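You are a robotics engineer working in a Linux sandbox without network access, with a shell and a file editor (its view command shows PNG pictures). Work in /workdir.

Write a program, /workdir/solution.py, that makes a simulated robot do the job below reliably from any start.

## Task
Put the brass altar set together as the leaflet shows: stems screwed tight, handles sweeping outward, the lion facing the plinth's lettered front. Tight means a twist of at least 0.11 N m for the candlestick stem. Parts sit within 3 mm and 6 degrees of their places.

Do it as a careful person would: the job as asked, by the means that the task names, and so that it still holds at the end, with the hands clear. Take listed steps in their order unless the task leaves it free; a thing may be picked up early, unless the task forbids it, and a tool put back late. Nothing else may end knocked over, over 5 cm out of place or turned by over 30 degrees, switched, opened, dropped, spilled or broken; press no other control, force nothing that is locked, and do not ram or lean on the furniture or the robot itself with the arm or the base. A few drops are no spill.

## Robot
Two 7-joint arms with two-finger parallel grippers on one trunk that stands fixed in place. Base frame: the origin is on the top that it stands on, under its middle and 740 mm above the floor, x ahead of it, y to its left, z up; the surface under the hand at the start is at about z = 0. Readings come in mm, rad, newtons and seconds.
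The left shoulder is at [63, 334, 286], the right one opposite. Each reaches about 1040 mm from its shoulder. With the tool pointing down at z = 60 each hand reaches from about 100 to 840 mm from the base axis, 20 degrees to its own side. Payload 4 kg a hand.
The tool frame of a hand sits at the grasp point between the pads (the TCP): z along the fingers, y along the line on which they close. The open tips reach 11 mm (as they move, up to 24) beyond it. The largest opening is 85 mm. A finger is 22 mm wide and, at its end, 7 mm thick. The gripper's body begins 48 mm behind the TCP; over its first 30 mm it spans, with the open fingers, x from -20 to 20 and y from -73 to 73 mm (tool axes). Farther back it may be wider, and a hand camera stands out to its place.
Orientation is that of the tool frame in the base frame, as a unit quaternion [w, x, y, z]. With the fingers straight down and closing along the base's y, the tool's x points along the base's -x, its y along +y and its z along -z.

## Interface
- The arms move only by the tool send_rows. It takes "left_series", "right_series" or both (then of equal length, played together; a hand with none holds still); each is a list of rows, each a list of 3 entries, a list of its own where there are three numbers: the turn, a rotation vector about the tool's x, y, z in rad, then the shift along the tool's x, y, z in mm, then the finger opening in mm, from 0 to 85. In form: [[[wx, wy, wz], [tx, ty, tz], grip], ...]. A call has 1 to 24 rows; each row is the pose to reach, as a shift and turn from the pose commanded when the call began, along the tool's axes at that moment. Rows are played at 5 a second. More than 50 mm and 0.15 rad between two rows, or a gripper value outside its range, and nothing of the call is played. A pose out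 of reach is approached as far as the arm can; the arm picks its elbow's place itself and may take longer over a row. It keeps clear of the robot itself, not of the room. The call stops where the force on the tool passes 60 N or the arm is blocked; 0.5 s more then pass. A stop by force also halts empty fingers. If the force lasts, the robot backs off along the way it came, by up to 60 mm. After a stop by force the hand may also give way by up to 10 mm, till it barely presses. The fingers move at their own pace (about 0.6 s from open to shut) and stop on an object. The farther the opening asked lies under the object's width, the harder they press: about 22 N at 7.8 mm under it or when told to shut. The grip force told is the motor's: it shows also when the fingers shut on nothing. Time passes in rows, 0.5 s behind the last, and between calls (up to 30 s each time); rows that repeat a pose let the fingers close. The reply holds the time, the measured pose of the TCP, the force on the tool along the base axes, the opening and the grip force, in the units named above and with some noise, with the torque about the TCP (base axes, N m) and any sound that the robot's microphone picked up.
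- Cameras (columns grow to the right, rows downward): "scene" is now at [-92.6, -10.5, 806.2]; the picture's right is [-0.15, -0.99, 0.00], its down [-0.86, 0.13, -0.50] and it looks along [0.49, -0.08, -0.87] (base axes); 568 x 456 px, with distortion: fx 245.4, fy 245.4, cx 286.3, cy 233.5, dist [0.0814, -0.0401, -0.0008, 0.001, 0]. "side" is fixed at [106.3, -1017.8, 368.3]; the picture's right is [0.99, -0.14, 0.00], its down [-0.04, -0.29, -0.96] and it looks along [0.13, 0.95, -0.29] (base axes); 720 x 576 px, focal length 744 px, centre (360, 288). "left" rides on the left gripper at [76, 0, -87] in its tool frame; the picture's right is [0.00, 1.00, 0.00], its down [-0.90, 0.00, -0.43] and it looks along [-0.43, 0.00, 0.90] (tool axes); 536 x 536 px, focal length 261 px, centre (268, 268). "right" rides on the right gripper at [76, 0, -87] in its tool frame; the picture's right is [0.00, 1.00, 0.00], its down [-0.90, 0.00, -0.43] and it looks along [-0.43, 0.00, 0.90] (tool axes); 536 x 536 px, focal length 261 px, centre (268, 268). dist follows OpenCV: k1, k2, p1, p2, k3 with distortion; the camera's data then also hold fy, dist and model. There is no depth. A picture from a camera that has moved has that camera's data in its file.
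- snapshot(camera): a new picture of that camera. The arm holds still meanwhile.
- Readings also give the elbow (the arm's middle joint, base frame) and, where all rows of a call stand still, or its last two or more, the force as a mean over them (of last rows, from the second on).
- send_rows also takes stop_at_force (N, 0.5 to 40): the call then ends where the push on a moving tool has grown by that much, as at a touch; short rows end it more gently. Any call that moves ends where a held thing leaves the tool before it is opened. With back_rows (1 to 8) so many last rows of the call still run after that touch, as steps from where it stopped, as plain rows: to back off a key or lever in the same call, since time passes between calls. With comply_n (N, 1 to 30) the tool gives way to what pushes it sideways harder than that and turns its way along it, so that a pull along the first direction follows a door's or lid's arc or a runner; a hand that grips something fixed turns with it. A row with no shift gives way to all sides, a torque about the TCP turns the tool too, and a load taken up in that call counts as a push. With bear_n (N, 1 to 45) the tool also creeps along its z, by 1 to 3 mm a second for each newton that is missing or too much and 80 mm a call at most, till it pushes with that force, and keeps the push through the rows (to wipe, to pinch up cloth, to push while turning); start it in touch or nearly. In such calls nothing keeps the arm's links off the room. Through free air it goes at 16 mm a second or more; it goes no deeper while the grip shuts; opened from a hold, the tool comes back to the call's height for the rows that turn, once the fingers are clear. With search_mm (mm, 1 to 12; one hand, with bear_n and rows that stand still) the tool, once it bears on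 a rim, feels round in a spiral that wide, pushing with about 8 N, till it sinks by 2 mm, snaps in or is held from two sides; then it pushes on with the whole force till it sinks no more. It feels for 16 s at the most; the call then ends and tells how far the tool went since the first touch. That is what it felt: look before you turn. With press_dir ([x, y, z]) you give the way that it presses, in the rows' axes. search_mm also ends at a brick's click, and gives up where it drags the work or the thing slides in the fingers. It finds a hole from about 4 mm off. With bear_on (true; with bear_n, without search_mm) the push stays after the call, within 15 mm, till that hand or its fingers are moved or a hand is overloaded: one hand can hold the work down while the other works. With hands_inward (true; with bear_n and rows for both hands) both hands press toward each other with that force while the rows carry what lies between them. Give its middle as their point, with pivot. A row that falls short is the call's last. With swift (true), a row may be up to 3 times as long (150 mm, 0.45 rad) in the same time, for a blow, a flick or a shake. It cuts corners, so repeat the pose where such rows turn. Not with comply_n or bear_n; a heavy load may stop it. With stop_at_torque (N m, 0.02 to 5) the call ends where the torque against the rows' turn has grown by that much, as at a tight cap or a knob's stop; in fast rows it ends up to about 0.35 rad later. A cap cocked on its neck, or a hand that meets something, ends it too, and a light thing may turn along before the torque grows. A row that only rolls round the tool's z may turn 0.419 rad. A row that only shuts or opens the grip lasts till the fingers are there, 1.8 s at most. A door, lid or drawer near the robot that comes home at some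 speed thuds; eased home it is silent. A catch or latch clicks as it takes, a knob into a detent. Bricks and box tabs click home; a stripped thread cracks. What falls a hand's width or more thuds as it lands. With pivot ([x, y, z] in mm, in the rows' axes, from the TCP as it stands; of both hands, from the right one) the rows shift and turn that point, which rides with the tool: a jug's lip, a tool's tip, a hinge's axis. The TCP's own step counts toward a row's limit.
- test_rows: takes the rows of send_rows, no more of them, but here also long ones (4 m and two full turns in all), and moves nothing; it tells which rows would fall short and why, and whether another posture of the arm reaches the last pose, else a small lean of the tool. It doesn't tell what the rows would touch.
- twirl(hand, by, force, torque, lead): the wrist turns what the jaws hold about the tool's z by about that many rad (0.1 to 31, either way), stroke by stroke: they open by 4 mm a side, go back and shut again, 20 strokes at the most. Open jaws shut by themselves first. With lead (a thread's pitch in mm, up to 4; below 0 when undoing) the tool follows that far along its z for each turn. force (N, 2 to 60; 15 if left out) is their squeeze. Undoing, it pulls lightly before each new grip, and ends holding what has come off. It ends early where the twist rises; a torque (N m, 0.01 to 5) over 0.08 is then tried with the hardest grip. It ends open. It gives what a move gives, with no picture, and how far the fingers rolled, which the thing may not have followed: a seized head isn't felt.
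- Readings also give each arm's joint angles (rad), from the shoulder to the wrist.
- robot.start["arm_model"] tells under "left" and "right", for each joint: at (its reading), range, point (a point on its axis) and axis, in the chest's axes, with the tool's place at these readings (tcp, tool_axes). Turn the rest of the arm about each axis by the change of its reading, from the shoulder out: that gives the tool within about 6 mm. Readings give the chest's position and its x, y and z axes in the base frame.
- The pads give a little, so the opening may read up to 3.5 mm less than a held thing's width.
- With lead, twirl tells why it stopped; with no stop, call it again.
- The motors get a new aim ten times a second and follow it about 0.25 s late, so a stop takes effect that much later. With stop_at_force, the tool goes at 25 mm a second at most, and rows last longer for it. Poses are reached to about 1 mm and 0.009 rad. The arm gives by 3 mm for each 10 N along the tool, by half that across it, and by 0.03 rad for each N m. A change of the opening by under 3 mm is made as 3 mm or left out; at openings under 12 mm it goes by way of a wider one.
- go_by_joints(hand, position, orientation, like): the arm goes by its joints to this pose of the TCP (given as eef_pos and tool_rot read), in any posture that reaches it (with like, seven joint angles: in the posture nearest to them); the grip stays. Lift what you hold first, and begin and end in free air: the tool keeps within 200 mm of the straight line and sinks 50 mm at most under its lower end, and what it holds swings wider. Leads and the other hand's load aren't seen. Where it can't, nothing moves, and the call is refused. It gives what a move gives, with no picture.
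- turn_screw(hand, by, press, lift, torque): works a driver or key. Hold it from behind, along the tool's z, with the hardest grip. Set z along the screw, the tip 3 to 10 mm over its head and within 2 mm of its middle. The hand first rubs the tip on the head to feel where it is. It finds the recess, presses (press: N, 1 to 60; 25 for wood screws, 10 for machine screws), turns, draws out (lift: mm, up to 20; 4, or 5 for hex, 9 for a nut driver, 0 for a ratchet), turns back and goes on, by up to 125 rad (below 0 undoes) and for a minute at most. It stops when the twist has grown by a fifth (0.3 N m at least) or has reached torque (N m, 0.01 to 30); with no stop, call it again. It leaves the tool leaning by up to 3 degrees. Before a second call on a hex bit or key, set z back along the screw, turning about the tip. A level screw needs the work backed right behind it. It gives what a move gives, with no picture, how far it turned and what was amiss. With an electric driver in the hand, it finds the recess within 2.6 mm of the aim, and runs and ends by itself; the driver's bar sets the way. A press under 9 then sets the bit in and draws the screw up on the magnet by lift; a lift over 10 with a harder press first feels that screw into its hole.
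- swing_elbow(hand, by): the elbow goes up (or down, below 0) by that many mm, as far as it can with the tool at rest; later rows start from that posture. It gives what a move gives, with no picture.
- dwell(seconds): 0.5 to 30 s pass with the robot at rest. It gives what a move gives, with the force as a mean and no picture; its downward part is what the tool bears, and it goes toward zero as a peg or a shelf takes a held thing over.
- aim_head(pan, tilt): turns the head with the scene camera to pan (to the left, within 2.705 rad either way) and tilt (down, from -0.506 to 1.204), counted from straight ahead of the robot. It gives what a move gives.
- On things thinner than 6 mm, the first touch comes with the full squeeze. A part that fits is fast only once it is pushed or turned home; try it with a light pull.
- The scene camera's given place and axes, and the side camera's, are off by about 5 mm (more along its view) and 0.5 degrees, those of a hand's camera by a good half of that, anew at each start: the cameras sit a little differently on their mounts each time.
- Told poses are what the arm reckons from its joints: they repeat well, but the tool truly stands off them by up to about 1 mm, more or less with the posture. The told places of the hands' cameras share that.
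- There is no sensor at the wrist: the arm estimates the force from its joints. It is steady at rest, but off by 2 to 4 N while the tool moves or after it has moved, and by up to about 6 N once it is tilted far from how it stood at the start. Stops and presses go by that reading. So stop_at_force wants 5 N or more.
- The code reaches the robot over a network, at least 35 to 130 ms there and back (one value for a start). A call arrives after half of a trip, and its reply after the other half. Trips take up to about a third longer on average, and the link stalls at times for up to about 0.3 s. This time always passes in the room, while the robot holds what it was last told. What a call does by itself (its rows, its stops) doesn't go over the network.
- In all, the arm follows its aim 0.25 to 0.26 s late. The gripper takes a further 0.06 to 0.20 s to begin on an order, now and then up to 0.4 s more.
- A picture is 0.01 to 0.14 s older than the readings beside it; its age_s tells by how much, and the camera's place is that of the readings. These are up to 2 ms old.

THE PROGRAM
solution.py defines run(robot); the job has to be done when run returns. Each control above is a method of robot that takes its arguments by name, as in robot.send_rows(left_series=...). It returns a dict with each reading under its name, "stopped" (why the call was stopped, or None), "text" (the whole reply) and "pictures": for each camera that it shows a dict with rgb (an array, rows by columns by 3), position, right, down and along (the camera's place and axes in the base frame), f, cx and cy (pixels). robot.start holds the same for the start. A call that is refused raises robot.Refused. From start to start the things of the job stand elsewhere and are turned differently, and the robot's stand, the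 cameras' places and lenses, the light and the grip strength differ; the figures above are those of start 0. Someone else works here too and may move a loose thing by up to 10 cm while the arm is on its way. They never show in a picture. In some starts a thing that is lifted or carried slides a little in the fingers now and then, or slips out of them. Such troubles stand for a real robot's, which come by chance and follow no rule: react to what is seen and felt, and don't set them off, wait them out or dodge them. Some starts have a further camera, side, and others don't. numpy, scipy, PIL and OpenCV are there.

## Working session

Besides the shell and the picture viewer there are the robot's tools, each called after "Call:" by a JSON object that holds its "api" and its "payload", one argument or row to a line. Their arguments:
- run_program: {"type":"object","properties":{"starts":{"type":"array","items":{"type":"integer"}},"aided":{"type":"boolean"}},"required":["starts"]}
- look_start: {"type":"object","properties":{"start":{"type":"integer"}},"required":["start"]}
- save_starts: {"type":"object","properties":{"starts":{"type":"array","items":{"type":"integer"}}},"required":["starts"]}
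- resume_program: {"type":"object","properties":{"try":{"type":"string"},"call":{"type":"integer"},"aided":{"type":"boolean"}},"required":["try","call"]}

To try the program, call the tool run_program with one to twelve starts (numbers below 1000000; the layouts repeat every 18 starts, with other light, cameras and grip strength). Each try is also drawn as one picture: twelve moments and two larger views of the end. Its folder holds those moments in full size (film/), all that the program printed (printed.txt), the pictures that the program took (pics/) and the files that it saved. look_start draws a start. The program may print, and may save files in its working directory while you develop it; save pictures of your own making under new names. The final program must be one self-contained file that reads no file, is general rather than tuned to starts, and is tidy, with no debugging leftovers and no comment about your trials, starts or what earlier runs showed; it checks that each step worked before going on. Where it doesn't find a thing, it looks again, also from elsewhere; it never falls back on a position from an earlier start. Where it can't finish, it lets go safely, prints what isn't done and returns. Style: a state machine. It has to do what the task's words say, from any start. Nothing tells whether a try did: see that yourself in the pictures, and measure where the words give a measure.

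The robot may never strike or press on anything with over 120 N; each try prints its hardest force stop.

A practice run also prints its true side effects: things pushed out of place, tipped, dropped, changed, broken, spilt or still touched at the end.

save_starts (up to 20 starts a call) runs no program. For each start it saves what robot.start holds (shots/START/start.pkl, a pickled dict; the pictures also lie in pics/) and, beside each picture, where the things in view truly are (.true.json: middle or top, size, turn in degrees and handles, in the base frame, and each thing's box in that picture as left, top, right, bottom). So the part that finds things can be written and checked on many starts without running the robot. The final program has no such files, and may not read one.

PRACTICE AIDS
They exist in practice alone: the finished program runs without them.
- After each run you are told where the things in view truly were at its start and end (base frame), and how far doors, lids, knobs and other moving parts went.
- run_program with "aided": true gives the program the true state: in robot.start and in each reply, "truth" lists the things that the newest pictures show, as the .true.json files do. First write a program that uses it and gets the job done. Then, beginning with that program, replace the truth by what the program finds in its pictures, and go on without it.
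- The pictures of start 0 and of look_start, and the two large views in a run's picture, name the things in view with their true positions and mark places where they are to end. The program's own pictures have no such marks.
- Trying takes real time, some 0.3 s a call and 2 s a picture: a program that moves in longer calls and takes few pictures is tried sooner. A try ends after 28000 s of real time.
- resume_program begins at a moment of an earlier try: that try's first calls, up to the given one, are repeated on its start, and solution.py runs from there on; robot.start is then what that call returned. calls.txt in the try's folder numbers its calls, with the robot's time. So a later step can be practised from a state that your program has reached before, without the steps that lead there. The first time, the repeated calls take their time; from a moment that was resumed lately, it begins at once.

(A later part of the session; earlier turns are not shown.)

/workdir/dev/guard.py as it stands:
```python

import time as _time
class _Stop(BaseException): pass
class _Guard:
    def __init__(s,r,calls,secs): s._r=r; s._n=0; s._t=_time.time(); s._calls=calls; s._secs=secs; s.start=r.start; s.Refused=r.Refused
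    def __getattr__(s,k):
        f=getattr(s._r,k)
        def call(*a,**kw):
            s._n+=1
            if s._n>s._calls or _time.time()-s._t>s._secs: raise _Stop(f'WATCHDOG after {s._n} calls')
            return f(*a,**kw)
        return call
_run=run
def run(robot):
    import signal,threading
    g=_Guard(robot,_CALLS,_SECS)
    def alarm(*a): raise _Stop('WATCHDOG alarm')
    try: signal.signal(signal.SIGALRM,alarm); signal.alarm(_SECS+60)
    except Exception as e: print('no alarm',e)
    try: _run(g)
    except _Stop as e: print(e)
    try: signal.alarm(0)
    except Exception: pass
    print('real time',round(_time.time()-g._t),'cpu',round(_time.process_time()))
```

```bash
cd /workdir; ls; ls src dev; wc -l src/*.py; cat dev/build.sh
```

```text
dev
pics
runs
shots
solution.py
src
src_015
start0
tools_list.py
v
dev:
all_survey.sh
base0.py
build.sh
env.py
fit2.py
fitshape.py
guard.py
log.py
looks.py
mont.py
rect.py
shapes0.py
shapes1.py
t_crop.py
t_leaf.py
t_load.py
t_oracle.py
t_plan.py
t_side.py
t_survey.py
tmp.py
world.py
x1.py
x2.py
x3.py
x4.py

src:
a_head.py
b_mesh.py
c_models.py
d_vision.py
e_motion.py
f_plan.py
g_assembly.py
   94 src/a_head.py
   73 src/b_mesh.py
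  112 src/c_models.py
  513 src/d_vision.py
  239 src/e_motion.py
  211 src/f_plan.py
  458 src/g_assembly.py
 1700 total
#!/bin/bash
# usage: dev/build.sh [dev files...]  -> solution.py (with watchdog when dev files are given)
cd /workdir
cat src/*.py "$@" > solution.py
if [ $# -gt 0 ]; then cat dev/guard.py >> solution.py; fi
python3 -c "import ast;ast.parse(open('solution.py').read())" && wc -l solution.py
```

```bash
cd /workdir; cat src/a_head.py src/b_mesh.py src/c_models.py
```

```text
"""Assemble the brass altar set: urn, handles, lion lid, stems, drip pans and sockets, in the leaflet's order.

Every part has a 3D model whose edges are fitted to the hand cameras' pictures, on the table, in the fingers and
in its place. Grasps and paths are chosen against a model of the hands, the arms and the things on the table.
A state machine (class Assembly) takes each part through look, pick, fit and check, and starts it over when a
check fails. Lengths are in mm, angles in rad, poses are 4 x 4 matrices in the base frame.
"""
import collections
import functools
import itertools

import cv2
import numpy as np
from scipy.spatial import cKDTree
from scipy.spatial.transform import Rotation

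UP = np.array([0.0, 0.0, 1.0])
HANDS = ("left", "right")


# ---------------------------------------------------------------- poses

def pose(position=(0, 0, 0), turn=(0, 0, 0)):
    """Pose from a position and a rotation vector or matrix."""
    T = np.eye(4)
    T[:3, :3] = turn if np.ndim(turn) == 2 else Rotation.from_rotvec(np.array(turn, float)).as_matrix()
    T[:3, 3] = position
    return T


def shift(x=0.0, y=0.0, z=0.0):
    return pose((x, y, z), np.eye(3))


def spin(x=0.0, y=0.0, z=0.0):
    return pose(turn=(x, y, z))


def about_y(angle):
    c, s = np.cos(angle), np.sin(angle)
    return np.array([[c, 0, s], [0, 1, 0], [-s, 0, c]])


def about_z(angle):
    c, s = np.cos(angle), np.sin(angle)
    return np.array([[c, -s, 0], [s, c, 0], [0, 0, 1]])


def swing(start, end):
    """The rotation vector of the shortest turn that takes one direction to another."""
    axis = np.cross(start, end)
    return unit(axis) * np.arctan2(norm(axis), start @ end)


def lifted(T, height):
    return shift(z=height) @ T


def inverse(T):
    return np.linalg.inv(T)


def place(T, points):
    return np.asarray(points, float) @ T[:3, :3].T + T[:3, 3]


def turn_of(T):
    return Rotation.from_matrix(T[:3, :3]).as_rotvec()


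def yaw_of(T):
    return np.arctan2(T[1, 0], T[0, 0])


def lean_of(T):
    """Angle between a pose's z axis and the vertical."""
    return np.arccos(np.clip(T[2, 2], -1, 1))


def norm(v):
    return np.linalg.norm(v, axis=-1)


def unit(v):
    return v / np.maximum(norm(v), 1e-12)[..., None]


def wrap(angle):
    return (angle + np.pi) % (2 * np.pi) - np.pi


def distance(A, B):
    return norm(A[:3, 3] - B[:3, 3])


# ---------------------------------------------------------------- meshes

class Solid:
    """A closed surface through a series of rings; capped at both ends unless the series is a loop."""

    def __init__(self, rings, loop=False):
        self.rings = np.asarray(rings, float)
        count, n = self.rings.shape[:2]
        index = np.arange(count * n).reshape(count, n)
        below, above = (index, np.roll(index, -1, 0)) if loop else (index[:-1], index[1:])
        faces = [np.stack([below, np.roll(below, -1, 1), np.roll(above, -1, 1)], -1),
                 np.stack([below, np.roll(above, -1, 1), above], -1)]
        if not loop:
            faces += [np.stack([np.roll(index[0], -1), index[0], np.full(n, count * n)], -1),
                      np.stack([index[-1], np.roll(index[-1], -1), np.full(n, count * n + 1)], -1)]
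        self.points = np.vstack([self.rings.reshape(-1, 3), self.rings[[0, -1]].mean(1)])
        self.faces = np.vstack([f.reshape(-1, 3) for f in faces])
        if np.linalg.det(self.points[self.faces]).sum() < 0:
            self.faces = self.faces[:, ::-1]


def lathe(profile, at=np.eye(4), sides=40, loop=False):
    """A turned solid from its (radius, height) profile."""
    a = np.arange(sides) * 2 * np.pi / sides
    return Solid([place(at, np.c_[r * np.cos(a), r * np.sin(a), np.full(sides, z)]) for r, z in profile], loop)


def block(sections, at=np.eye(4)):
    """A solid of rectangular sections, each (half length, half width, height)."""
    return Solid([place(at, [(-x, -y, z), (x, -y, z), (x, y, z), (-x, y, z)]) for x, y, z in sections])


def egg(centre, radii, pitch=0.0, sides=14):
    a = np.linspace(0.2, np.pi - 0.2, sides // 2 + 1)
    return lathe(np.c_[np.sin(a), -np.cos(a)], pose(centre, (pitch, 0, 0)) @ np.diag([*radii, 1]), sides)


class Shape:
    """Solids joined into one rigid thing, with points along all edges and over the surface."""

    def __init__(self, *solids, spacing=1.5):
        self.solids = solids
        starts = np.cumsum([0] + [len(s.points) for s in solids])
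        self.points = np.vstack([s.points for s in solids])
        self.faces = np.vstack([s.faces + start for s, start in zip(solids, starts)])
        self.corners = self.points[self.faces]
        areas = np.cross(self.corners[:, 1] - self.corners[:, 0], self.corners[:, 2] - self.corners[:, 0])
        self.normals = unit(areas)
        self.low, self.high = self.points.min(0), self.points.max(0)
        self.middle = (self.low + self.high) / 2
        self.radius = norm(self.points - self.middle).max()
        self.slabs = [s.rings[i:i + 2].reshape(-1, 3) for s in solids for i in range(len(s.rings) - 1)]

        ends = np.sort(np.stack([self.faces, np.roll(self.faces, -1, 1)], -1).reshape(-1, 2), 1)
        order = np.lexsort(ends.T)
        ends, sides = ends[order[::2]], (order // 3).reshape(-1, 2)
        bend = (self.normals[sides[:, 0]] * self.normals[sides[:, 1]]).sum(1)
        ends, sides, bend = ends[bend < 0.99999], sides[bend < 0.99999], bend[bend < 0.99999]
        span = self.points[ends[:, 1]] - self.points[ends[:, 0]]
        counts = np.ceil(norm(span) / spacing).astype(int)
        edge = np.repeat(np.arange(len(ends)), counts)
        along = np.concatenate([(np.arange(c) + 0.5) / c for c in counts])
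        self.edge_points = self.points[ends[edge, 0]] + span[edge] * along[:, None]
        self.edge_ways, self.edge_sides, self.edge_sharp = unit(span)[edge], sides[edge], bend[edge] < 0.7

        random = np.random.default_rng(0)
        weights = norm(areas)
        picks = random.choice(len(weights), int(weights.sum() / spacing ** 2 / 4) + 1, p=weights / weights.sum())
        skin = np.einsum("ij,ijk->ik", random.dirichlet((1, 1, 1), len(picks)), self.corners[picks])
        cloud = np.vstack([self.points, self.edge_points, skin])
        self.cloud = cloud[np.unique(np.round(cloud / (2.5 * spacing)), axis=0, return_index=True)[1]]


# ---------------------------------------------------------------- the hand

TOOL_DOWN = spin(y=np.pi)
CAMERA = pose((76.3, 0, -86.8), np.array([[0, 1, 0], [-0.90283, 0, -0.43], [-0.43, 0, 0.90283]]).T)


def tip_reach(opening):
    """How far the finger tips stand beyond the TCP."""
    return np.sqrt(57.15 ** 2 - (opening / 2 - 6.2) ** 2) - 33.15


def hand_boxes(opening):
    """Boxes (pose, half sizes) in the tool frame that cover the hand; the first two are the pads."""
    def box(x0, x1, y0, y1, z0, z1):
        return shift((x0 + x1) / 2, (y0 + y1) / 2, (z0 + z1) / 2), np.abs([x1 - x0, y1 - y0, z1 - z0]) / 2

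    def link(y0, z0, y1, z1, width, thickness):
        return (pose((0, (y0 + y1) / 2, (z0 + z1) / 2), (np.arctan2(y0 - y1, z1 - z0), 0, 0)),
                np.array([width, thickness, np.hypot(y1 - y0, z1 - z0) + thickness]) / 2)

    half, tip = opening / 2, tip_reach(opening)
    fingers = [(box(-11, 11, s * half, s * (half + 7), tip - 37.5, tip),
                box(-7.5, 7.5, s * (half + 7), s * (half + 13), tip - 38, tip - 6),
                link(s * (half + 7), tip - 42, s * (half + 26), tip - 51, 29, 13),
                link(s * (half + 26), tip - 51, s * (61 + opening / 14), -65 - opening / 4, 29, 13),
                link(s * (half + 7), tip - 43, s * 12.7, -78, 37, 13)) for s in (-1, 1)]
    return [*itertools.chain(*zip(*fingers)),
            box(-16, 16, -43, 43, -100, -48), box(-38, 38, -38, 38, -190, -98), box(-46, 46, -46, 46, -355, -190),
            box(-58, -33, -16, 16, -123, -82), box(60, 98, -15, 15, -117, -82), box(30, 62, -6, 6, -128, -102),
            box(35, 82, -47, 47, -178, -128)]


def hand_screens(tool, opening, margin=1.2):
    """The fingers and the palm as things that hide what lies behind them; a little larger, but not between the pads."""
    solids = [block([(x + margin, y + margin, -z - margin), (x + margin, y + margin, z + margin)], T)
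              for T, (x, y, z) in hand_boxes(opening + 2.5 * margin)[:11]]
    return [Thing("hand", tool, shape=Shape(*solids, spacing=50))]


# ---------------------------------------------------------------- the parts (front is -y, z is up when assembled)

PLINTH_TOP, FOOT_X, FOOT_TOP, LEG_CIRCLE = 22.0, 110.0, 52.0, 30.0
PIN_LENGTH, LUG_X, LUG_TOP, URN_TOP, PLUG_LENGTH, STEM_SHOULDER, PAN_FLOOR = 8.0, 49.0, 78.0, 102.0, 6.0, 77.0, 3.0
TENON_LENGTH, STUD_LENGTH, PEG_LENGTH = 10.5, 9.0, 13.0
LEGS = [spin(z=a) @ shift(LEG_CIRCLE) for a in np.radians([-90, 30, 150])]


def foot_solid(at):
    return lathe([(32, 22), (32, 26.7), (25, 38), (12, 48), (12, FOOT_TOP), (2.9, FOOT_TOP), (2.9, 59.5), (1.8, 61)], at)


def plinth_solids():
    rings = [lathe([(7.6, 21), (7.6, 22.5), (3.7, 22.5), (3.7, 22.05)], leg, 20) for leg in LEGS]
    return [block([(150, 55, 0), (150, 55, PLINTH_TOP)]), foot_solid(shift(-FOOT_X)), foot_solid(shift(FOOT_X)), *rings]


def urn_solids():
    body = lathe([(14, 32), (30.3, 37.6), (38.2, 47.9), (41.7, 55.5), (41.7, 68), (37.6, 73), (24, 82), (24, 98.1),
                  (26, 99), (26, URN_TOP), (19.9, URN_TOP), (19.9, 66), (14, 56), (6, 51)])
    leg = [(2.2, 0), (3.2, 1.2), (3.2, PIN_LENGTH), (7, PIN_LENGTH), (7, 12.7), (4.7, 17), (6.3, 29.8), (9.4, 40), (6.4, 46)]
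    lug = [(9.8, 8.3, 62.3), (9.8, 8.3, LUG_TOP), (4.5, 4.5, LUG_TOP), (4.5, 4.5, 66)]
    return [body, *(lathe(leg, at, 16) for at in LEGS), block(lug, shift(-LUG_X)), block(lug, shift(LUG_X))]


def handle_solids(at=np.eye(4)):
    """The handle sweeps toward +x; its origin is where the tenon leaves it."""
    sections = [(8.4, 0, -7.5, 0), (4.3, 20, -9.3, 22.5), (6.8, 34, -6, 41.8), (12, 43.1, 0.2, 54.4), (23.7, 48.4, 14.2, 61.9)]
    blade = Solid([place(at, [(a, -5.9, b), (c, -5.9, d), (c, 5.9, d), (a, 5.9, b)]) for a, b, c, d in sections])
    return [blade, block([(2.7, 2.7, -10.5), (4, 4, -8.4), (4, 4, 1)], at)]


def lid_solids():
    dome = lathe([(18.5, 0), (19.5, PLUG_LENGTH), (26.5, PLUG_LENGTH), (26.5, 9.2), (23.5, 14.8), (18.3, 19.4), (8.1, 23.5)])
    lion = [egg((0, 3.4, 30.4), (8.7, 10.1, 8.4)), egg((0, -1.2, 40.6), (6.7, 6.3, 9.9)),
            egg((0, -1.7, 52.1), (9.3, 6.8, 8.4)), egg((0, -6, 52.5), (7.8, 7.1, 6.6)),
            egg((0, -12.5, 50.1), (4.1, 3.1, 3.8)), egg((0, 13.5, 40.2), (3.7, 3.8, 8.7), -0.29)]
    for side in (-1, 1):
        lion += [egg((6 * side, -4.5, 60.2), (2.1, 1.2, 3.2), sides=8),
                 lathe([(2.6, 0), (2.6, 19.3)], pose((4.9 * side, -9.4, 22.4), (-0.177, 0, 0)), 8)]
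    vents = [egg((19.85 * np.cos(a), 19.85 * np.sin(a), 17.2), (2.3, 2.3, 1.2), sides=8) for a in np.arange(8) * np.pi / 4]
    return [dome, *lion, *vents]


def leaflet_solids():
    """A board that leans back on two fins."""
    fins = [Solid([[(x + dx, *corner) for corner in ((-92, 0), (52, 0), (22, 210))] for dx in (-1, 1)]) for x in (-120, 120)]
    return [Solid([LEAFLET_BOARD, LEAFLET_BOARD + (0, 3, 0)]), *fins]


LEAFLET_BOARD = np.array([(-210, -96, 0), (210, -96, 0), (210, 50, 265), (-210, 50, 265)], float)
RACK_SLOTS = [shift(-40, 0, 20), shift(25, 0, 20)]
STAND = block([(60, 22.5, 0), (60, 22.5, 20)])
SHAPES = {
    "plinth": Shape(*plinth_solids()),
    "feet": Shape(*plinth_solids()[1:], spacing=4),
    "leaflet": Shape(*leaflet_solids(), spacing=4),
    "urn": Shape(*urn_solids()),
    "handle": Shape(*handle_solids(), spacing=1),
    "stand": Shape(STAND),
    "rack": Shape(STAND, *handle_solids(RACK_SLOTS[0]), *handle_solids(RACK_SLOTS[1])),
    "lid": Shape(*lid_solids()),
    "stem": Shape(lathe([(3.1, 10), (3.1, 0), (14, 0), (14, 11.1), (8, 15.2), (7.2, 21.3), (13.5, 30.4), (13.5, 44.3),
                         (7, 54.5), (6, 66.4), (10.9, 72.6), (10.9, STEM_SHOULDER), (3.9, STEM_SHOULDER), (3.9, 87.5),
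                         (2.4, 90)]), spacing=1),
    "pan": Shape(lathe([(4.35, 0), (10, 0), (27, 4.4), (27, 12.6), (24.5, 12.6), (24.5, 4.8), (4.35, PAN_FLOOR)],
                       loop=True)),
    "socket": Shape(lathe([(4.3, 10), (4.3, 0), (10.3, 0), (10.3, 3.3), (9.5, 6.7), (11.3, 13.3), (11.3, 27.2), (13.4, 30.6),
                           (13.4, 31), (11.8, 31), (9.4, 15)]), spacing=1),
}
ROUND = ("stem", "pan", "socket")
```

```bash
cd /workdir; cat src/d_vision.py
```

```text
# ---------------------------------------------------------------- pictures and edge fitting

class Thing:
    """A shape at a pose. If it has a base (what it sits in or on, or is held by), it moves with that."""

    def __init__(self, kind, T, base=None, shape=None):
        self.kind, self.shape = kind, shape or SHAPES[kind]
        self.put(T, base)

    def put(self, T, base=None):
        self.base, self.T = base, T

    @property
    def T(self):
        return self.local if self.base is None else self.base.T @ self.local

    @T.setter
    def T(self, T):
        self.local = T if self.base is None else inverse(self.base.T) @ T

    @property
    def bases(self):
        return [] if self.base is None else [self.base, *self.base.bases]

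    @property
    def middle(self):
        return place(self.T, self.shape.middle)

    @property
    def bottom(self):
        return place(self.T, self.shape.points)[:, 2].min()

    @property
    def level(self):
        """Whether it stands on the table, upright or on its head."""
        return abs(self.T[2, 2]) > 0.997 and abs(self.bottom) < 4


def besides(things, thing):
    return [other for other in things if other is not thing]


def brass_parts(things):
    """Those of the things that show yellow; of the plinth, its feet."""
    return [Thing("feet", thing.T) if thing.kind == "plinth" else thing for thing in things if thing.kind != "leaflet"]


def camera_pose(picture):
    axes = np.array([picture["right"], picture["down"], picture["along"]], float).T
    return pose(picture["position"], Rotation.from_matrix(axes).as_matrix())


class View:
    """One picture, with the pose of its camera (x right, y down, z along the view)."""

    def __init__(self, picture, mount=None, screens=()):
        rgb = np.ascontiguousarray(picture["rgb"][..., :3])
        self.f, self.centre = picture["f"], np.array([picture["cx"], picture["cy"]]) - 0.5
        if picture.get("dist") is not None:
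            K = np.array([[self.f, 0, self.centre[0]], [0, picture.get("fy", self.f), self.centre[1]], [0, 0, 1]])
            rgb = cv2.undistort(rgb, K, np.array(picture["dist"], float), None, K * [1, self.f / K[1, 1], 1] ** np.eye(3))
        self.told = camera_pose(picture)
        self.mount = np.eye(4) if mount is None else mount
        self.screens = list(screens)
        self.size = np.array(rgb.shape[1::-1])
        self.colour = rgb.astype(np.float32) / self.white(rgb)
        red, green, blue = cv2.split(cv2.GaussianBlur(self.colour, (0, 0), 0.7))
        self.yellow = (green - blue) / (red + green + blue + 0.06)
        self.redness = (red - green) / (red + green + blue + 0.06)
        self.screened = self.silhouette(self.screens)
        self.brass = (self.yellow > 0.075) & (self.redness < 0.09 + 0.9 * self.yellow) & ~self.screened

    @staticmethod
    def white(rgb):
        """The colour of the table's top: the usual one among the bright and nearly grey pixels."""
        pixels = rgb[::4, ::4].reshape(-1, 3).astype(np.float32)
        grey = pixels[np.ptp(pixels, axis=1) < 0.22 * pixels.max(1) + 1]
        if len(grey) < 50:
            return np.float32([170, 170, 170])
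        level = grey.sum(1)
        return np.maximum(np.median(grey[level >= 0.75 * np.percentile(level, 97)], axis=0), 40)

    @property
    def T(self):
        return self.told @ self.mount

    def project(self, points):
        """Pixels and depths of points."""
        local = place(inverse(self.T), points)
        return self.f * local[..., :2] / np.maximum(local[..., 2:], 1.0) + self.centre, local[..., 2]

    def inside(self, pixels, border=0):
        return ((pixels >= border) & (pixels <= self.size - 1 - border)).all(-1)

    def ground(self, pixels, height):
        """Where the rays through pixels meet a level plane."""
        local = (np.asarray(pixels, float) - self.centre) / self.f
        rays = np.concatenate([local, np.ones_like(local[..., :1])], -1) @ self.T[:3, :3].T
        return self.T[:3, 3] + rays * (height - self.T[2, 3]) / np.minimum(rays[..., 2:], -1e-3)

    def silhouette(self, things, corner=(0, 0), size=None):
        """Mask of things in the picture, or in a window of it."""
        mask = np.zeros(tuple(self.size if size is None else size)[::-1], np.uint8)
        for thing in things:
            slabs = thing.shape.slabs
            pixels, depth = self.project(place(thing.T, np.vstack(slabs)))
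            pixels = np.clip((pixels - corner) * 8, -8e4, 8e4).round().astype(np.int32)
            start = 0
            for slab in slabs:
                span = slice(start, start + len(slab))
                start += len(slab)
                if depth[span].max() > 10:
                    cv2.fillConvexPoly(mask, cv2.convexHull(pixels[span]), 1, cv2.LINE_8, 3)
        return mask.astype(bool)

    def hidden(self, points, things):
        """Which points lie behind any of the things."""
        eye = self.T[:3, 3]
        rays = points - eye
        lengths = norm(rays)
        hidden = np.zeros(len(points), bool)
        for thing in things:
            to_middle = thing.middle - eye
            near = np.flatnonzero(~hidden & (norm(np.cross(rays, to_middle)) < thing.shape.radius * lengths))
            if not len(near):
                continue
            back = inverse(thing.T)
            corners = thing.shape.corners - place(back, eye)
            offsets = (thing.shape.normals * corners[:, 0]).sum(1)
            corners, normals, offsets = corners[offsets < 0], thing.shape.normals[offsets < 0], offsets[offsets < 0]
            ways = (unit(rays[near]) @ thing.T[:3, :3]).astype(np.float32)
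            within = np.ones((len(near), len(corners)), bool)
            for i in range(3):
                within &= ways @ np.cross(corners[:, i], corners[:, i - 1]).T.astype(np.float32) >= 0
            ray, face = np.nonzero(within)
            reach = offsets[face] / np.minimum((ways[ray] * normals[face]).sum(1), -1e-9)
            hidden[near[ray[reach < lengths[near[ray]] - 1.0]]] = True
        return hidden

    def edges(self, thing, others=(), gap=2.5):
        """Indices of a thing's edge points that show in this picture, about gap pixels apart."""
        shape = thing.shape
        eye = place(inverse(thing.T), self.T[:3, 3])
        front = ((eye - shape.corners[:, 0]) * shape.normals).sum(1) > 0
        facing = front[shape.edge_sides].sum(1)
        index = np.flatnonzero((facing == 1) | ((facing == 2) & shape.edge_sharp))
        points = place(thing.T, shape.edge_points[index])
        pixels, depth = self.project(points)
        across = norm(np.cross(unit(shape.edge_points[index] - eye), shape.edge_ways[index]))
        keep = np.flatnonzero(self.inside(pixels, 4) & (depth > 25) & (across > 0.25))
        keep = keep[np.unique(np.round(pixels[keep] / gap) @ [1, 4096], return_index=True)[1]]
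        return index[keep[~self.hidden(points[keep], [thing, *others, *self.screens])]]

    def match(self, thing, index, reach, masks=None):
        """Look across each edge point for an edge in the picture, up to reach pixels away.

        With masks (of the thing, and of other brass), only the outline counts, and only where yellow ends.
        Gives the points, how far off the edges lie (pixels), how that changes as a point moves, a weight,
        and the edges' normals in the picture.
        """
        points = place(thing.T, thing.shape.edge_points[index])
        pixels, depth = self.project(points)
        ways = unit(self.project(points + 0.1 * thing.shape.edge_ways[index] @ thing.T[:3, :3].T)[0] - pixels)
        normals = ways[:, ::-1] * [1, -1]
        steps = np.arange(-reach - 1.5, reach + 1.6, 0.5)

        def across(image, offsets):
            grids = [(pixels + side * ways)[:, None] + offsets[:, None] * normals[:, None] for side in (-1, 0, 1)]
            return sum(cv2.remap(image, grid.astype(np.float32), None, cv2.INTER_CUBIC,
                                 borderMode=cv2.BORDER_REPLICATE) for grid in grids) / 3

        if masks is None:
            profile = across(self.colour, steps)
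            slope, faint = norm(profile[:, 2:] - profile[:, :-2]), 0.05
        else:
            own, other = (across(mask, np.array([-2.0, 2.0])) > 0.5 for mask in masks)
            outward = (own[:, 0].astype(int) - own[:, 1]) * ~(other & ~own).any(1)
            profile = across(self.yellow, steps) * outward[:, None]
            slope, faint = np.maximum(profile[:, :-2] - profile[:, 2:], 0), 0.015
        slope = (slope[:, :-2] + 2 * slope[:, 1:-1] + slope[:, 2:]) / 4
        before, here, after, steps = slope[:, :-2], slope[:, 1:-1], slope[:, 2:], steps[3:-3]
        merit = ((here >= before) & (here > after)) * here / (here + 1.6 * faint) * np.exp(-(steps / reach) ** 2)
        rows, best = np.arange(len(index)), merit.argmax(1)
        before, here, after = before[rows, best], here[rows, best], after[rows, best]
        misses = steps[best] + 0.25 * (before - after) / np.minimum(before - 2 * here + after, -1e-6)
        weights = np.where(merit[rows, best] > 0, here ** 2 / (here ** 2 + faint ** 2), 0)
        towards = (normals * (pixels - self.centre)).sum(1, keepdims=True)
        slopes = np.hstack([normals * self.f, -towards]) / depth[:, None] @ self.T[:3, :3].T
        return points, np.where(weights > 0, misses, reach), slopes, weights, normals

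    def contrast(self, thing, others=()):
        """How much more brass a thing's silhouette is than the band around it, and how much of it is in view."""
        centre, depth = self.project(thing.middle)
        reach = 1.5 * thing.shape.radius * self.f / max(depth, 30) + 6
        corner, end = np.clip([centre - reach, centre + reach], 0, self.size).astype(int)
        if (end - corner).min() < 4:
            return 0.0, 0.0
        window = np.s_[corner[1]:end[1], corner[0]:end[0]]
        mask = self.silhouette([thing], corner, end - corner)
        seen = ~self.screened[window] & ~grown(self.silhouette(brass_parts(others), corner, end - corner), 1)
        inner, band = ~grown(~mask, 1) & seen, grown(mask, 4) & ~grown(mask, 1) & seen
        if min(inner.sum(), band.sum()) < 12:
            return 0.0, 0.0
        brass = self.brass[window]
        return brass[inner].mean() - brass[band].mean(), np.sqrt(inner.sum()) * seen[mask].mean()


def grown(mask, pixels):
    disc = cv2.getStructuringElement(cv2.MORPH_ELLIPSE, (2 * pixels + 1,) * 2)
    return cv2.dilate(mask.astype(np.uint8), disc).astype(bool)


# How far a thing is expected to turn about three axes and to shift along them, and the reaches of a fit's rounds.
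FIXED = (1e-4,) * 6
ON_TABLE = (1e-4, 1e-4, 0.5, 20, 20, 0.4)
TUMBLED = (0.06, 0.06, 0.5, 20, 20, 2)
IN_PLACE = (0.004, 0.004, 0.006, 0.3, 0.3, 0.2)
ASKEW = (0.06, 0.06, 0.06, 2, 2, 2)
IN_FINGERS = (0.01, 0.015, 0.02, 0.25, 0.3, 0.35)
SHAKEN = (0.05, 0.06, 0.05, 1, 0.6, 1.5)
COARSE, MEDIUM, FINE = (12, 8, 5, 3, 2, 1.5, 1.5), (5, 3, 2, 1.5, 1.5), (3, 2, 1.5, 1.5)


def fit(thing, views, freedom=ON_TABLE, reaches=FINE, others=(), axes=np.eye(3), mount=None):
    """Move a thing until its edges lie on the pictures' edges; gives the share of its edges that then match.

    The others hide parts of it, and those that ride on it count with it. With mount, the correction to the pose
    of the views' camera is adjusted too, in place. Edges of all directions weigh alike in the share.
    """
    stiffness = np.diag(np.array([*freedom, 0.008, 0.008, 0.008, 4, 4, 4][:6 if mount is None else 12]) ** -2.0)
    if thing.kind in ROUND:
        stiffness[:3, :3] += 1e4 * np.outer(thing.T[:3, 2] @ axes, thing.T[:3, 2] @ axes)
    moved = np.zeros(len(stiffness))
    everything = [thing, *besides(others, thing)]
    group = [other for other in everything if other is thing or thing in other.bases]
    for count, reach in enumerate(reaches):
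        if count == 0 or reaches[count - 1] >= 3:
            shown = [(view, member, view.edges(member, besides(everything, member))) for view in views for member in group]
            shown = [entry for entry in shown if len(entry[2]) >= 8]
            if not shown:
                return 0.0
        centre, matches = thing.middle, []
        for view, member, index in shown:
            masks = None
            if reach > 3 and member.kind != "plinth":
                masks = [view.silhouette(things).astype(np.float32)
                         for things in ([member], brass_parts(besides(everything, member)))]
            points, miss, slopes, weight, normal = view.match(member, index, reach, masks)
            row = [np.cross(points - centre, slopes) @ axes, slopes @ axes]
            if mount is not None:
                camera = view.T
                row += [-np.cross(points - camera[:3, 3], slopes) @ camera[:3, :3], -slopes @ camera[:3, :3]]
            matches.append((np.hstack(row), miss, weight, normal))
        rows, misses, weights, normals = map(np.concatenate, zip(*matches))
        step = np.zeros(len(moved))
        for scale in (0.7, 0.4, 0.25):
            trust = weights / (1 + ((misses - rows @ step) / (scale * reach)) ** 2) ** 2 / max(1, reach / 2) ** 2
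            weighted = rows.T * trust
            step = np.linalg.solve(weighted @ rows + stiffness, weighted @ misses - stiffness @ moved)
        moved += step
        thing.T = pose(centre + axes @ step[3:6], axes @ step[:3]) @ pose(-centre) @ thing.T
        if mount is not None:
            mount[:] = mount @ pose(step[9:], step[6:9])
    hits = (np.abs(misses - rows @ step) < 0.8) * np.minimum(1, 2 * weights)
    return np.sqrt(max(0.0, np.linalg.det(normals.T * hits @ normals)) / np.linalg.det(normals.T @ normals + np.eye(2)))


def nearest_views(thing, views, count=5):
    views = [view for view in views if view.inside(view.project(thing.middle)[0], 6)]
    return sorted(views, key=lambda view: norm(view.T[:3, 3] - thing.middle))[:count]


def contrast(thing, views, others):
    """How much more brass than its surroundings a thing is in the pictures; high if they can't tell."""
    contrasts = [view.contrast(thing, besides(others, thing)) for view in nearest_views(thing, views)]
    values, weights = np.transpose([*contrasts, (0.7, 2.0)])
    return max(0.0, np.average(values, weights=weights))


def evidence(thing, views, others=(), tumbled=False):
    """Fit a guess and tell how well the pictures bear it out, from 0 to 1. Unusual poses count a little less."""
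    tumbled = tumbled or not thing.level
    share = fit(thing, nearest_views(thing, views), TUMBLED if tumbled else ON_TABLE, COARSE, others)
    return np.sqrt(share) * contrast(thing, views, others) - 0.04 * tumbled - 0.04 * (thing.T[2, 2] < -0.9)


# ---------------------------------------------------------------- finding things

def resting(kind, T):
    """A pose turned as T, in which a part touches the table and has its middle over the origin."""
    shape, T = SHAPES[kind], pose(turn=T[:3, :3])
    return pose(-place(T, shape.middle) * [1, 1, 0] - place(T, shape.points)[:, 2].min() * UP) @ T


def rests(kind, tilts, bearings=(0,)):
    """Poses on the table of a part that is tipped over by the tilts toward the bearings (degrees)."""
    return [resting(kind, spin(y=tilt) @ spin(z=-bearing)) for tilt in np.radians(tilts) for bearing in np.radians(bearings)]


LAID_OUT = {kind: rests(kind, (0, 91) if kind == "stem" else (0,))
            for kind in ("urn", "lid", "stem", "pan", "socket", "rack", "stand")}
FALLEN = {
    "urn": rests("urn", (90, 70, 114), (90, 270, 50, 130, 230, 310)) + rests("urn", (140,), (40, 140, 220, 320))
    + rests("urn", (180,)),
    "handle": rests("handle", (90,), (90, 270)) + rests("handle", (72,)) + rests("handle", (100,), (180,)),
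    "lid": rests("lid", (108,), range(0, 360, 45)),
    "stem": rests("stem", (91,)),
    "pan": rests("pan", (180,)),
    "socket": rests("socket", (86, 180)),
}
ANYHOW = {kind: LAID_OUT.get(kind, [])[:1] + poses for kind, poses in FALLEN.items()}


def yaw_choices(kind, T, count):
    return [0.0] if kind in ROUND and abs(T[2, 2]) > 0.99 else np.arange(count) * 2 * np.pi / count


def floors(spot, known):
    """The heights that something near a spot may rest at."""
    plinths = [thing for thing in known if thing.kind == "plinth"]
    over = any((np.abs(place(inverse(plinth.T), spot)[:2]) < plinth.shape.high[:2] + 20).all() for plinth in plinths)
    return (0, PLINTH_TOP) if over else (0,)


def guesses(view, poses, known):
    """Things whose silhouettes are like the brass patches that the known things don't account for.

    poses gives, for each kind that is sought, the ways in which it may rest.
    """
    explained = grown(view.silhouette(brass_parts(known)), 2)
    mask = cv2.morphologyEx(view.brass.astype(np.uint8), cv2.MORPH_CLOSE, np.ones((3, 3), np.uint8)) & ~explained
    _, labels, boxes, centres = cv2.connectedComponentsWithStats(mask.astype(np.uint8))
    blind = view.screened | explained
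    found = []
    for label, (area, centre) in enumerate(zip(boxes[1:, 4], centres[1:]), 1):
        spot = view.ground(centre, 20)
        scale = view.f / max(view.project(spot)[1], 1)
        if not (150 < area / scale ** 2 < 16000 and area > 25 and on_table(spot)):
            continue
        corner = np.maximum(centre - 110 * scale, 0).astype(int)
        end = np.minimum(centre + 110 * scale, view.size).astype(int)
        window = np.s_[corner[1]:end[1], corner[0]:end[0]]
        patch, seen = labels[window] == label, ~blind[window]

        def likeness(kind, T):
            height = place(T, SHAPES[kind].middle)[2]
            thing = Thing(kind, pose(view.ground(centre, height) * [1, 1, 0]) @ T)
            drawn = view.silhouette([thing], corner, end - corner)
            moments = cv2.moments((drawn & seen).astype(np.uint8))
            if not moments["m00"]:
                return 0.0, thing
            middle = np.array([moments["m10"], moments["m01"]]) / moments["m00"] + corner
            thing.T = pose(view.ground(centre, height) - view.ground(middle, height)) @ thing.T
            drawn = np.roll(drawn, np.round(centre - middle).astype(int), (1, 0)) & seen
            return np.count_nonzero(drawn & patch) / np.count_nonzero(drawn | patch), thing

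        ranked = []
        for kind, floor in itertools.product(poses, floors(spot, known)):
            for rest in poses[kind] if 0.25 < area / scale ** 2 / SHAPES[kind].radius ** 2 < 4.5 else ():
                tries = sorted(((*likeness(kind, pose((0, 0, floor), (0, 0, yaw)) @ rest), yaw)
                                for yaw in yaw_choices(kind, rest, 24)), key=lambda entry: -entry[0])
                ranked += tries[:1] + [entry for entry in tries if abs(wrap(entry[2] - tries[0][2])) > 1.5][:1]
        ranked.sort(key=lambda entry: -entry[0])
        found += [thing for value, thing, _ in ranked[:4] if value > max(0.5, ranked[0][0] - 0.15)]
    return found


def alike(a, b, reach):
    """Whether two things are the same kind in nearly the same pose."""
    between = inverse(a.T) @ b.T
    angle = lean_of(between) if a.kind in ROUND else norm(turn_of(between))
    return a.kind == b.kind and norm(a.middle - b.middle) < reach and angle < 0.2


def overlap(a, b):
    """Whether either thing's middle lies within the other's box."""
    return any((np.abs(place(inverse(q.T), p.middle) - q.shape.middle) < (q.shape.high - q.shape.low) / 2 + 3).all()
               or norm((p.middle - q.middle)[:2]) < 15 for p, q in ((a, b), (b, a)))


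def lookalikes(thing):
    """The poses of a thing that are easily taken for its own, beginning with that."""
    centre = pose(thing.middle)
    turns = [spin(z=yaw) for yaw in yaw_choices(thing.kind, thing.T, 8 if thing.kind == "lid" and thing.T[2, 2] > 0.9 else 2)]
    if thing.kind in ("pan", "socket") and len(turns) == 1:
        turns.append(spin(y=np.pi))
    return [centre @ turn @ inverse(centre) @ thing.T for turn in turns]


def settle(thing, views, others, lead=0.0):
    """Give a thing the lookalike pose that the pictures bear out best, if by a lead; it may also lie aslant."""
    tries = [Thing(thing.kind, T) for T in lookalikes(thing)]
    scores = [evidence(guess, views, besides(others, thing)) for guess in tries]
    best = np.argmax(scores) if max(scores) > scores[0] + lead else 0
    thing.T, free = tries[best].T, Thing(thing.kind, tries[best].T)
    if thing.level and evidence(free, views, besides(others, thing), True) > scores[best] + 0.03:
        thing.T = free.T


def detect(views, wanted, known, poses, least=0.4):
    """The wanted kinds of things (each as often as it is listed) that the pictures show besides the known ones."""
    poses = {kind: poses[kind] for kind in poses if kind in wanted}
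    tried, rated = [], []
    for view in views if poses else ():
        for thing in guesses(view, poses, known):
            if not any(alike(thing, other, 5) for other in tried):
                tried += [Thing(thing.kind, thing.T), thing]
                rated.append((evidence(thing, views, known), thing))
    found, wanted = [], list(wanted)
    for score, thing in sorted(rated, key=lambda entry: -entry[0]):
        if score > least and thing.kind in wanted and not any(overlap(thing, other) for other in found):
            found.append(thing)
            wanted.remove(thing.kind)
    for thing in found:
        settle(thing, views, [*known, *found])
    return found


def detect_plinth(views, riders=()):
    """The plinth's pose, from its dark red top; its three holes, or the parts that ride on it, tell its front."""
    tried, rated = [], []
    for view in views:
        red = (view.redness > 0.08) & (view.yellow < 0.05) & (view.colour[..., 0] < 0.9) & ~view.screened
        red = cv2.morphologyEx(red.astype(np.uint8), cv2.MORPH_OPEN, np.ones((2, 2), np.uint8))
        red = cv2.morphologyEx(red, cv2.MORPH_CLOSE, np.ones((9, 9), np.uint8))
        for outline in cv2.findContours(red, cv2.RETR_EXTERNAL, cv2.CHAIN_APPROX_SIMPLE)[0]:
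            points = view.ground(outline[:, 0], 0.7 * PLINTH_TOP)[:, :2].astype(np.float32)
            centre, sides, degrees = cv2.minAreaRect(points)
            if not (on_table(centre) and 270 < max(sides) < 345 and 85 < min(sides) < 150):
                continue
            for flip in (0, np.pi):
                start = pose((*centre, 0), (0, 0, np.radians(degrees) + np.pi / 2 * (sides[1] > sides[0]) + flip))
                plinth = Thing("plinth", start)
                if not any(alike(plinth, other, 8) for other in tried):
                    parts = [Thing(part.kind, start @ inverse(part.bases[-1].T) @ part.T, plinth) for part in riders]
                    rated.append((fit(plinth, views, reaches=COARSE, others=parts), plinth.T))
                    tried += [Thing("plinth", start), plinth]
    share, T = max(rated, key=lambda entry: entry[0], default=(0, None))
    return T if share > 0.3 else None


def detect_handles(stand, views, others, least):
    """The handles that stand in the stand's slots, whichever way round it is, the surest first."""
    rated = []
    for flip, slot in itertools.product((0, np.pi), RACK_SLOTS):
        handle = Thing("handle", stand.T @ spin(z=flip) @ slot, stand)
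        rated.append((fit(handle, nearest_views(handle, views), IN_PLACE, FINE, others), flip, handle))
    rated.sort(key=lambda entry: -entry[0])
    return [handle for share, flip, handle in rated if share > least and flip == rated[0][1]]


def detect_seated(seat, views, others):
    """The part that the pictures show in a seat, at home or askew; None if they show none."""
    home = Thing(seat.kind, seat.T)
    share = fit(home, views, IN_PLACE, FINE, others)
    tries = [Thing(seat.kind, lifted(seat.T, height * seat.depth)) for height in (0, 0.5, 1)]
    shares = [fit(guess, views, ASKEW, MEDIUM, others) for guess in tries]
    part, share = (tries[np.argmax(shares)], max(shares)) if max(shares) > share + 0.1 else (home, share)
    return part if share > 0.42 else None


def detect_load(part, contact, view, others):
    """Fit a held part to its hand's picture; it may have slid down, or swung about its contact with the pads.

    Gives the share of its edges that match.
    """
    def attempt(T, freedom, reaches):
        guess = Thing(part.kind, T)
        return fit(guess, [view], freedom, reaches, others, part.base.T[:3, :3]), guess.T

    pivot = pose(place(part.T, contact), part.base.T[:3, :3])
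    slid = [lifted(part.T, -drop) for drop in range(2, 42, 2)]
    swung = [pivot @ spin(y=angle) @ inverse(pivot) @ part.T for angle in np.arange(-1.2, 1.21, 0.06)]
    share, best = attempt(part.T, IN_FINGERS, FINE)
    for poses in (slid, swung):
        if share < 0.7:
            likely = sorted((attempt(T, IN_FINGERS, (3,)) for T in poses), key=lambda entry: -entry[0])[:3]
            other, T = max((attempt(T, SHAKEN, MEDIUM) for _, T in likely), key=lambda entry: entry[0])
            share, best = (other, T) if other > share + 0.1 else (share, best)
    part.T = best
    return share


def detect_leaflets(view):
    """The leaflets that stand along the far side of the work, from their outlines in the head's picture."""
    grey = cv2.GaussianBlur(np.log(view.colour + 0.1), (0, 0), 0.9)
    slopes = np.stack([cv2.Sobel(grey, cv2.CV_32F, *order) / 8 for order in ((1, 0), (0, 1))], -1)
    bearings = np.arange(12) * np.pi / 12
    strength = norm(np.moveaxis(slopes @ [np.cos(bearings), np.sin(bearings)], 2, -1))
    strength = np.maximum(strength - np.roll(strength, 6, -1), 0)
    strength = strength / (strength + 0.02)
    spots = np.stack(np.meshgrid(np.arange(440, 680, 5), np.arange(-900, 900, 5), [0]), -1).reshape(-1, 3)
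    best, yaws = np.zeros(len(spots)), np.zeros(len(spots))
    for yaw in np.add.outer([-np.pi / 2, np.pi / 2], np.arange(-0.27, 0.28, 0.03)).ravel():
        corners = view.project(spots[:, None] + place(spin(z=yaw), LEAFLET_BOARD))[0].astype(np.float32)
        sides = np.roll(corners, -1, 1) - corners
        across = np.round(np.arctan2(sides[..., 0], -sides[..., 1]) * 12 / np.pi).astype(int) % 12
        pixels = np.round(corners + np.linspace(0.03, 0.97, 14)[:, None, None, None] * sides).astype(int)
        x, y = np.moveaxis(np.clip(pixels, 0, view.size - 1), -1, 0)
        score = np.sqrt((strength[y, x, across] * view.inside(pixels)).mean(0)).mean(1) ** 2
        best, yaws = np.maximum(score, best), np.where(score > best, yaw, yaws)
    leaflets = []
    for _ in range(3):
        i = best.argmax()
        if best[i] > 0.42:
            leaflets.append(Thing("leaflet", pose(spots[i], (0, 0, yaws[i]))))
        best[np.abs(spots[:, 1] - spots[i, 1]) < 400] = 0
    return leaflets


def on_table(point):
    return -60 < point[0] < 620 and abs(point[1]) < 800
```

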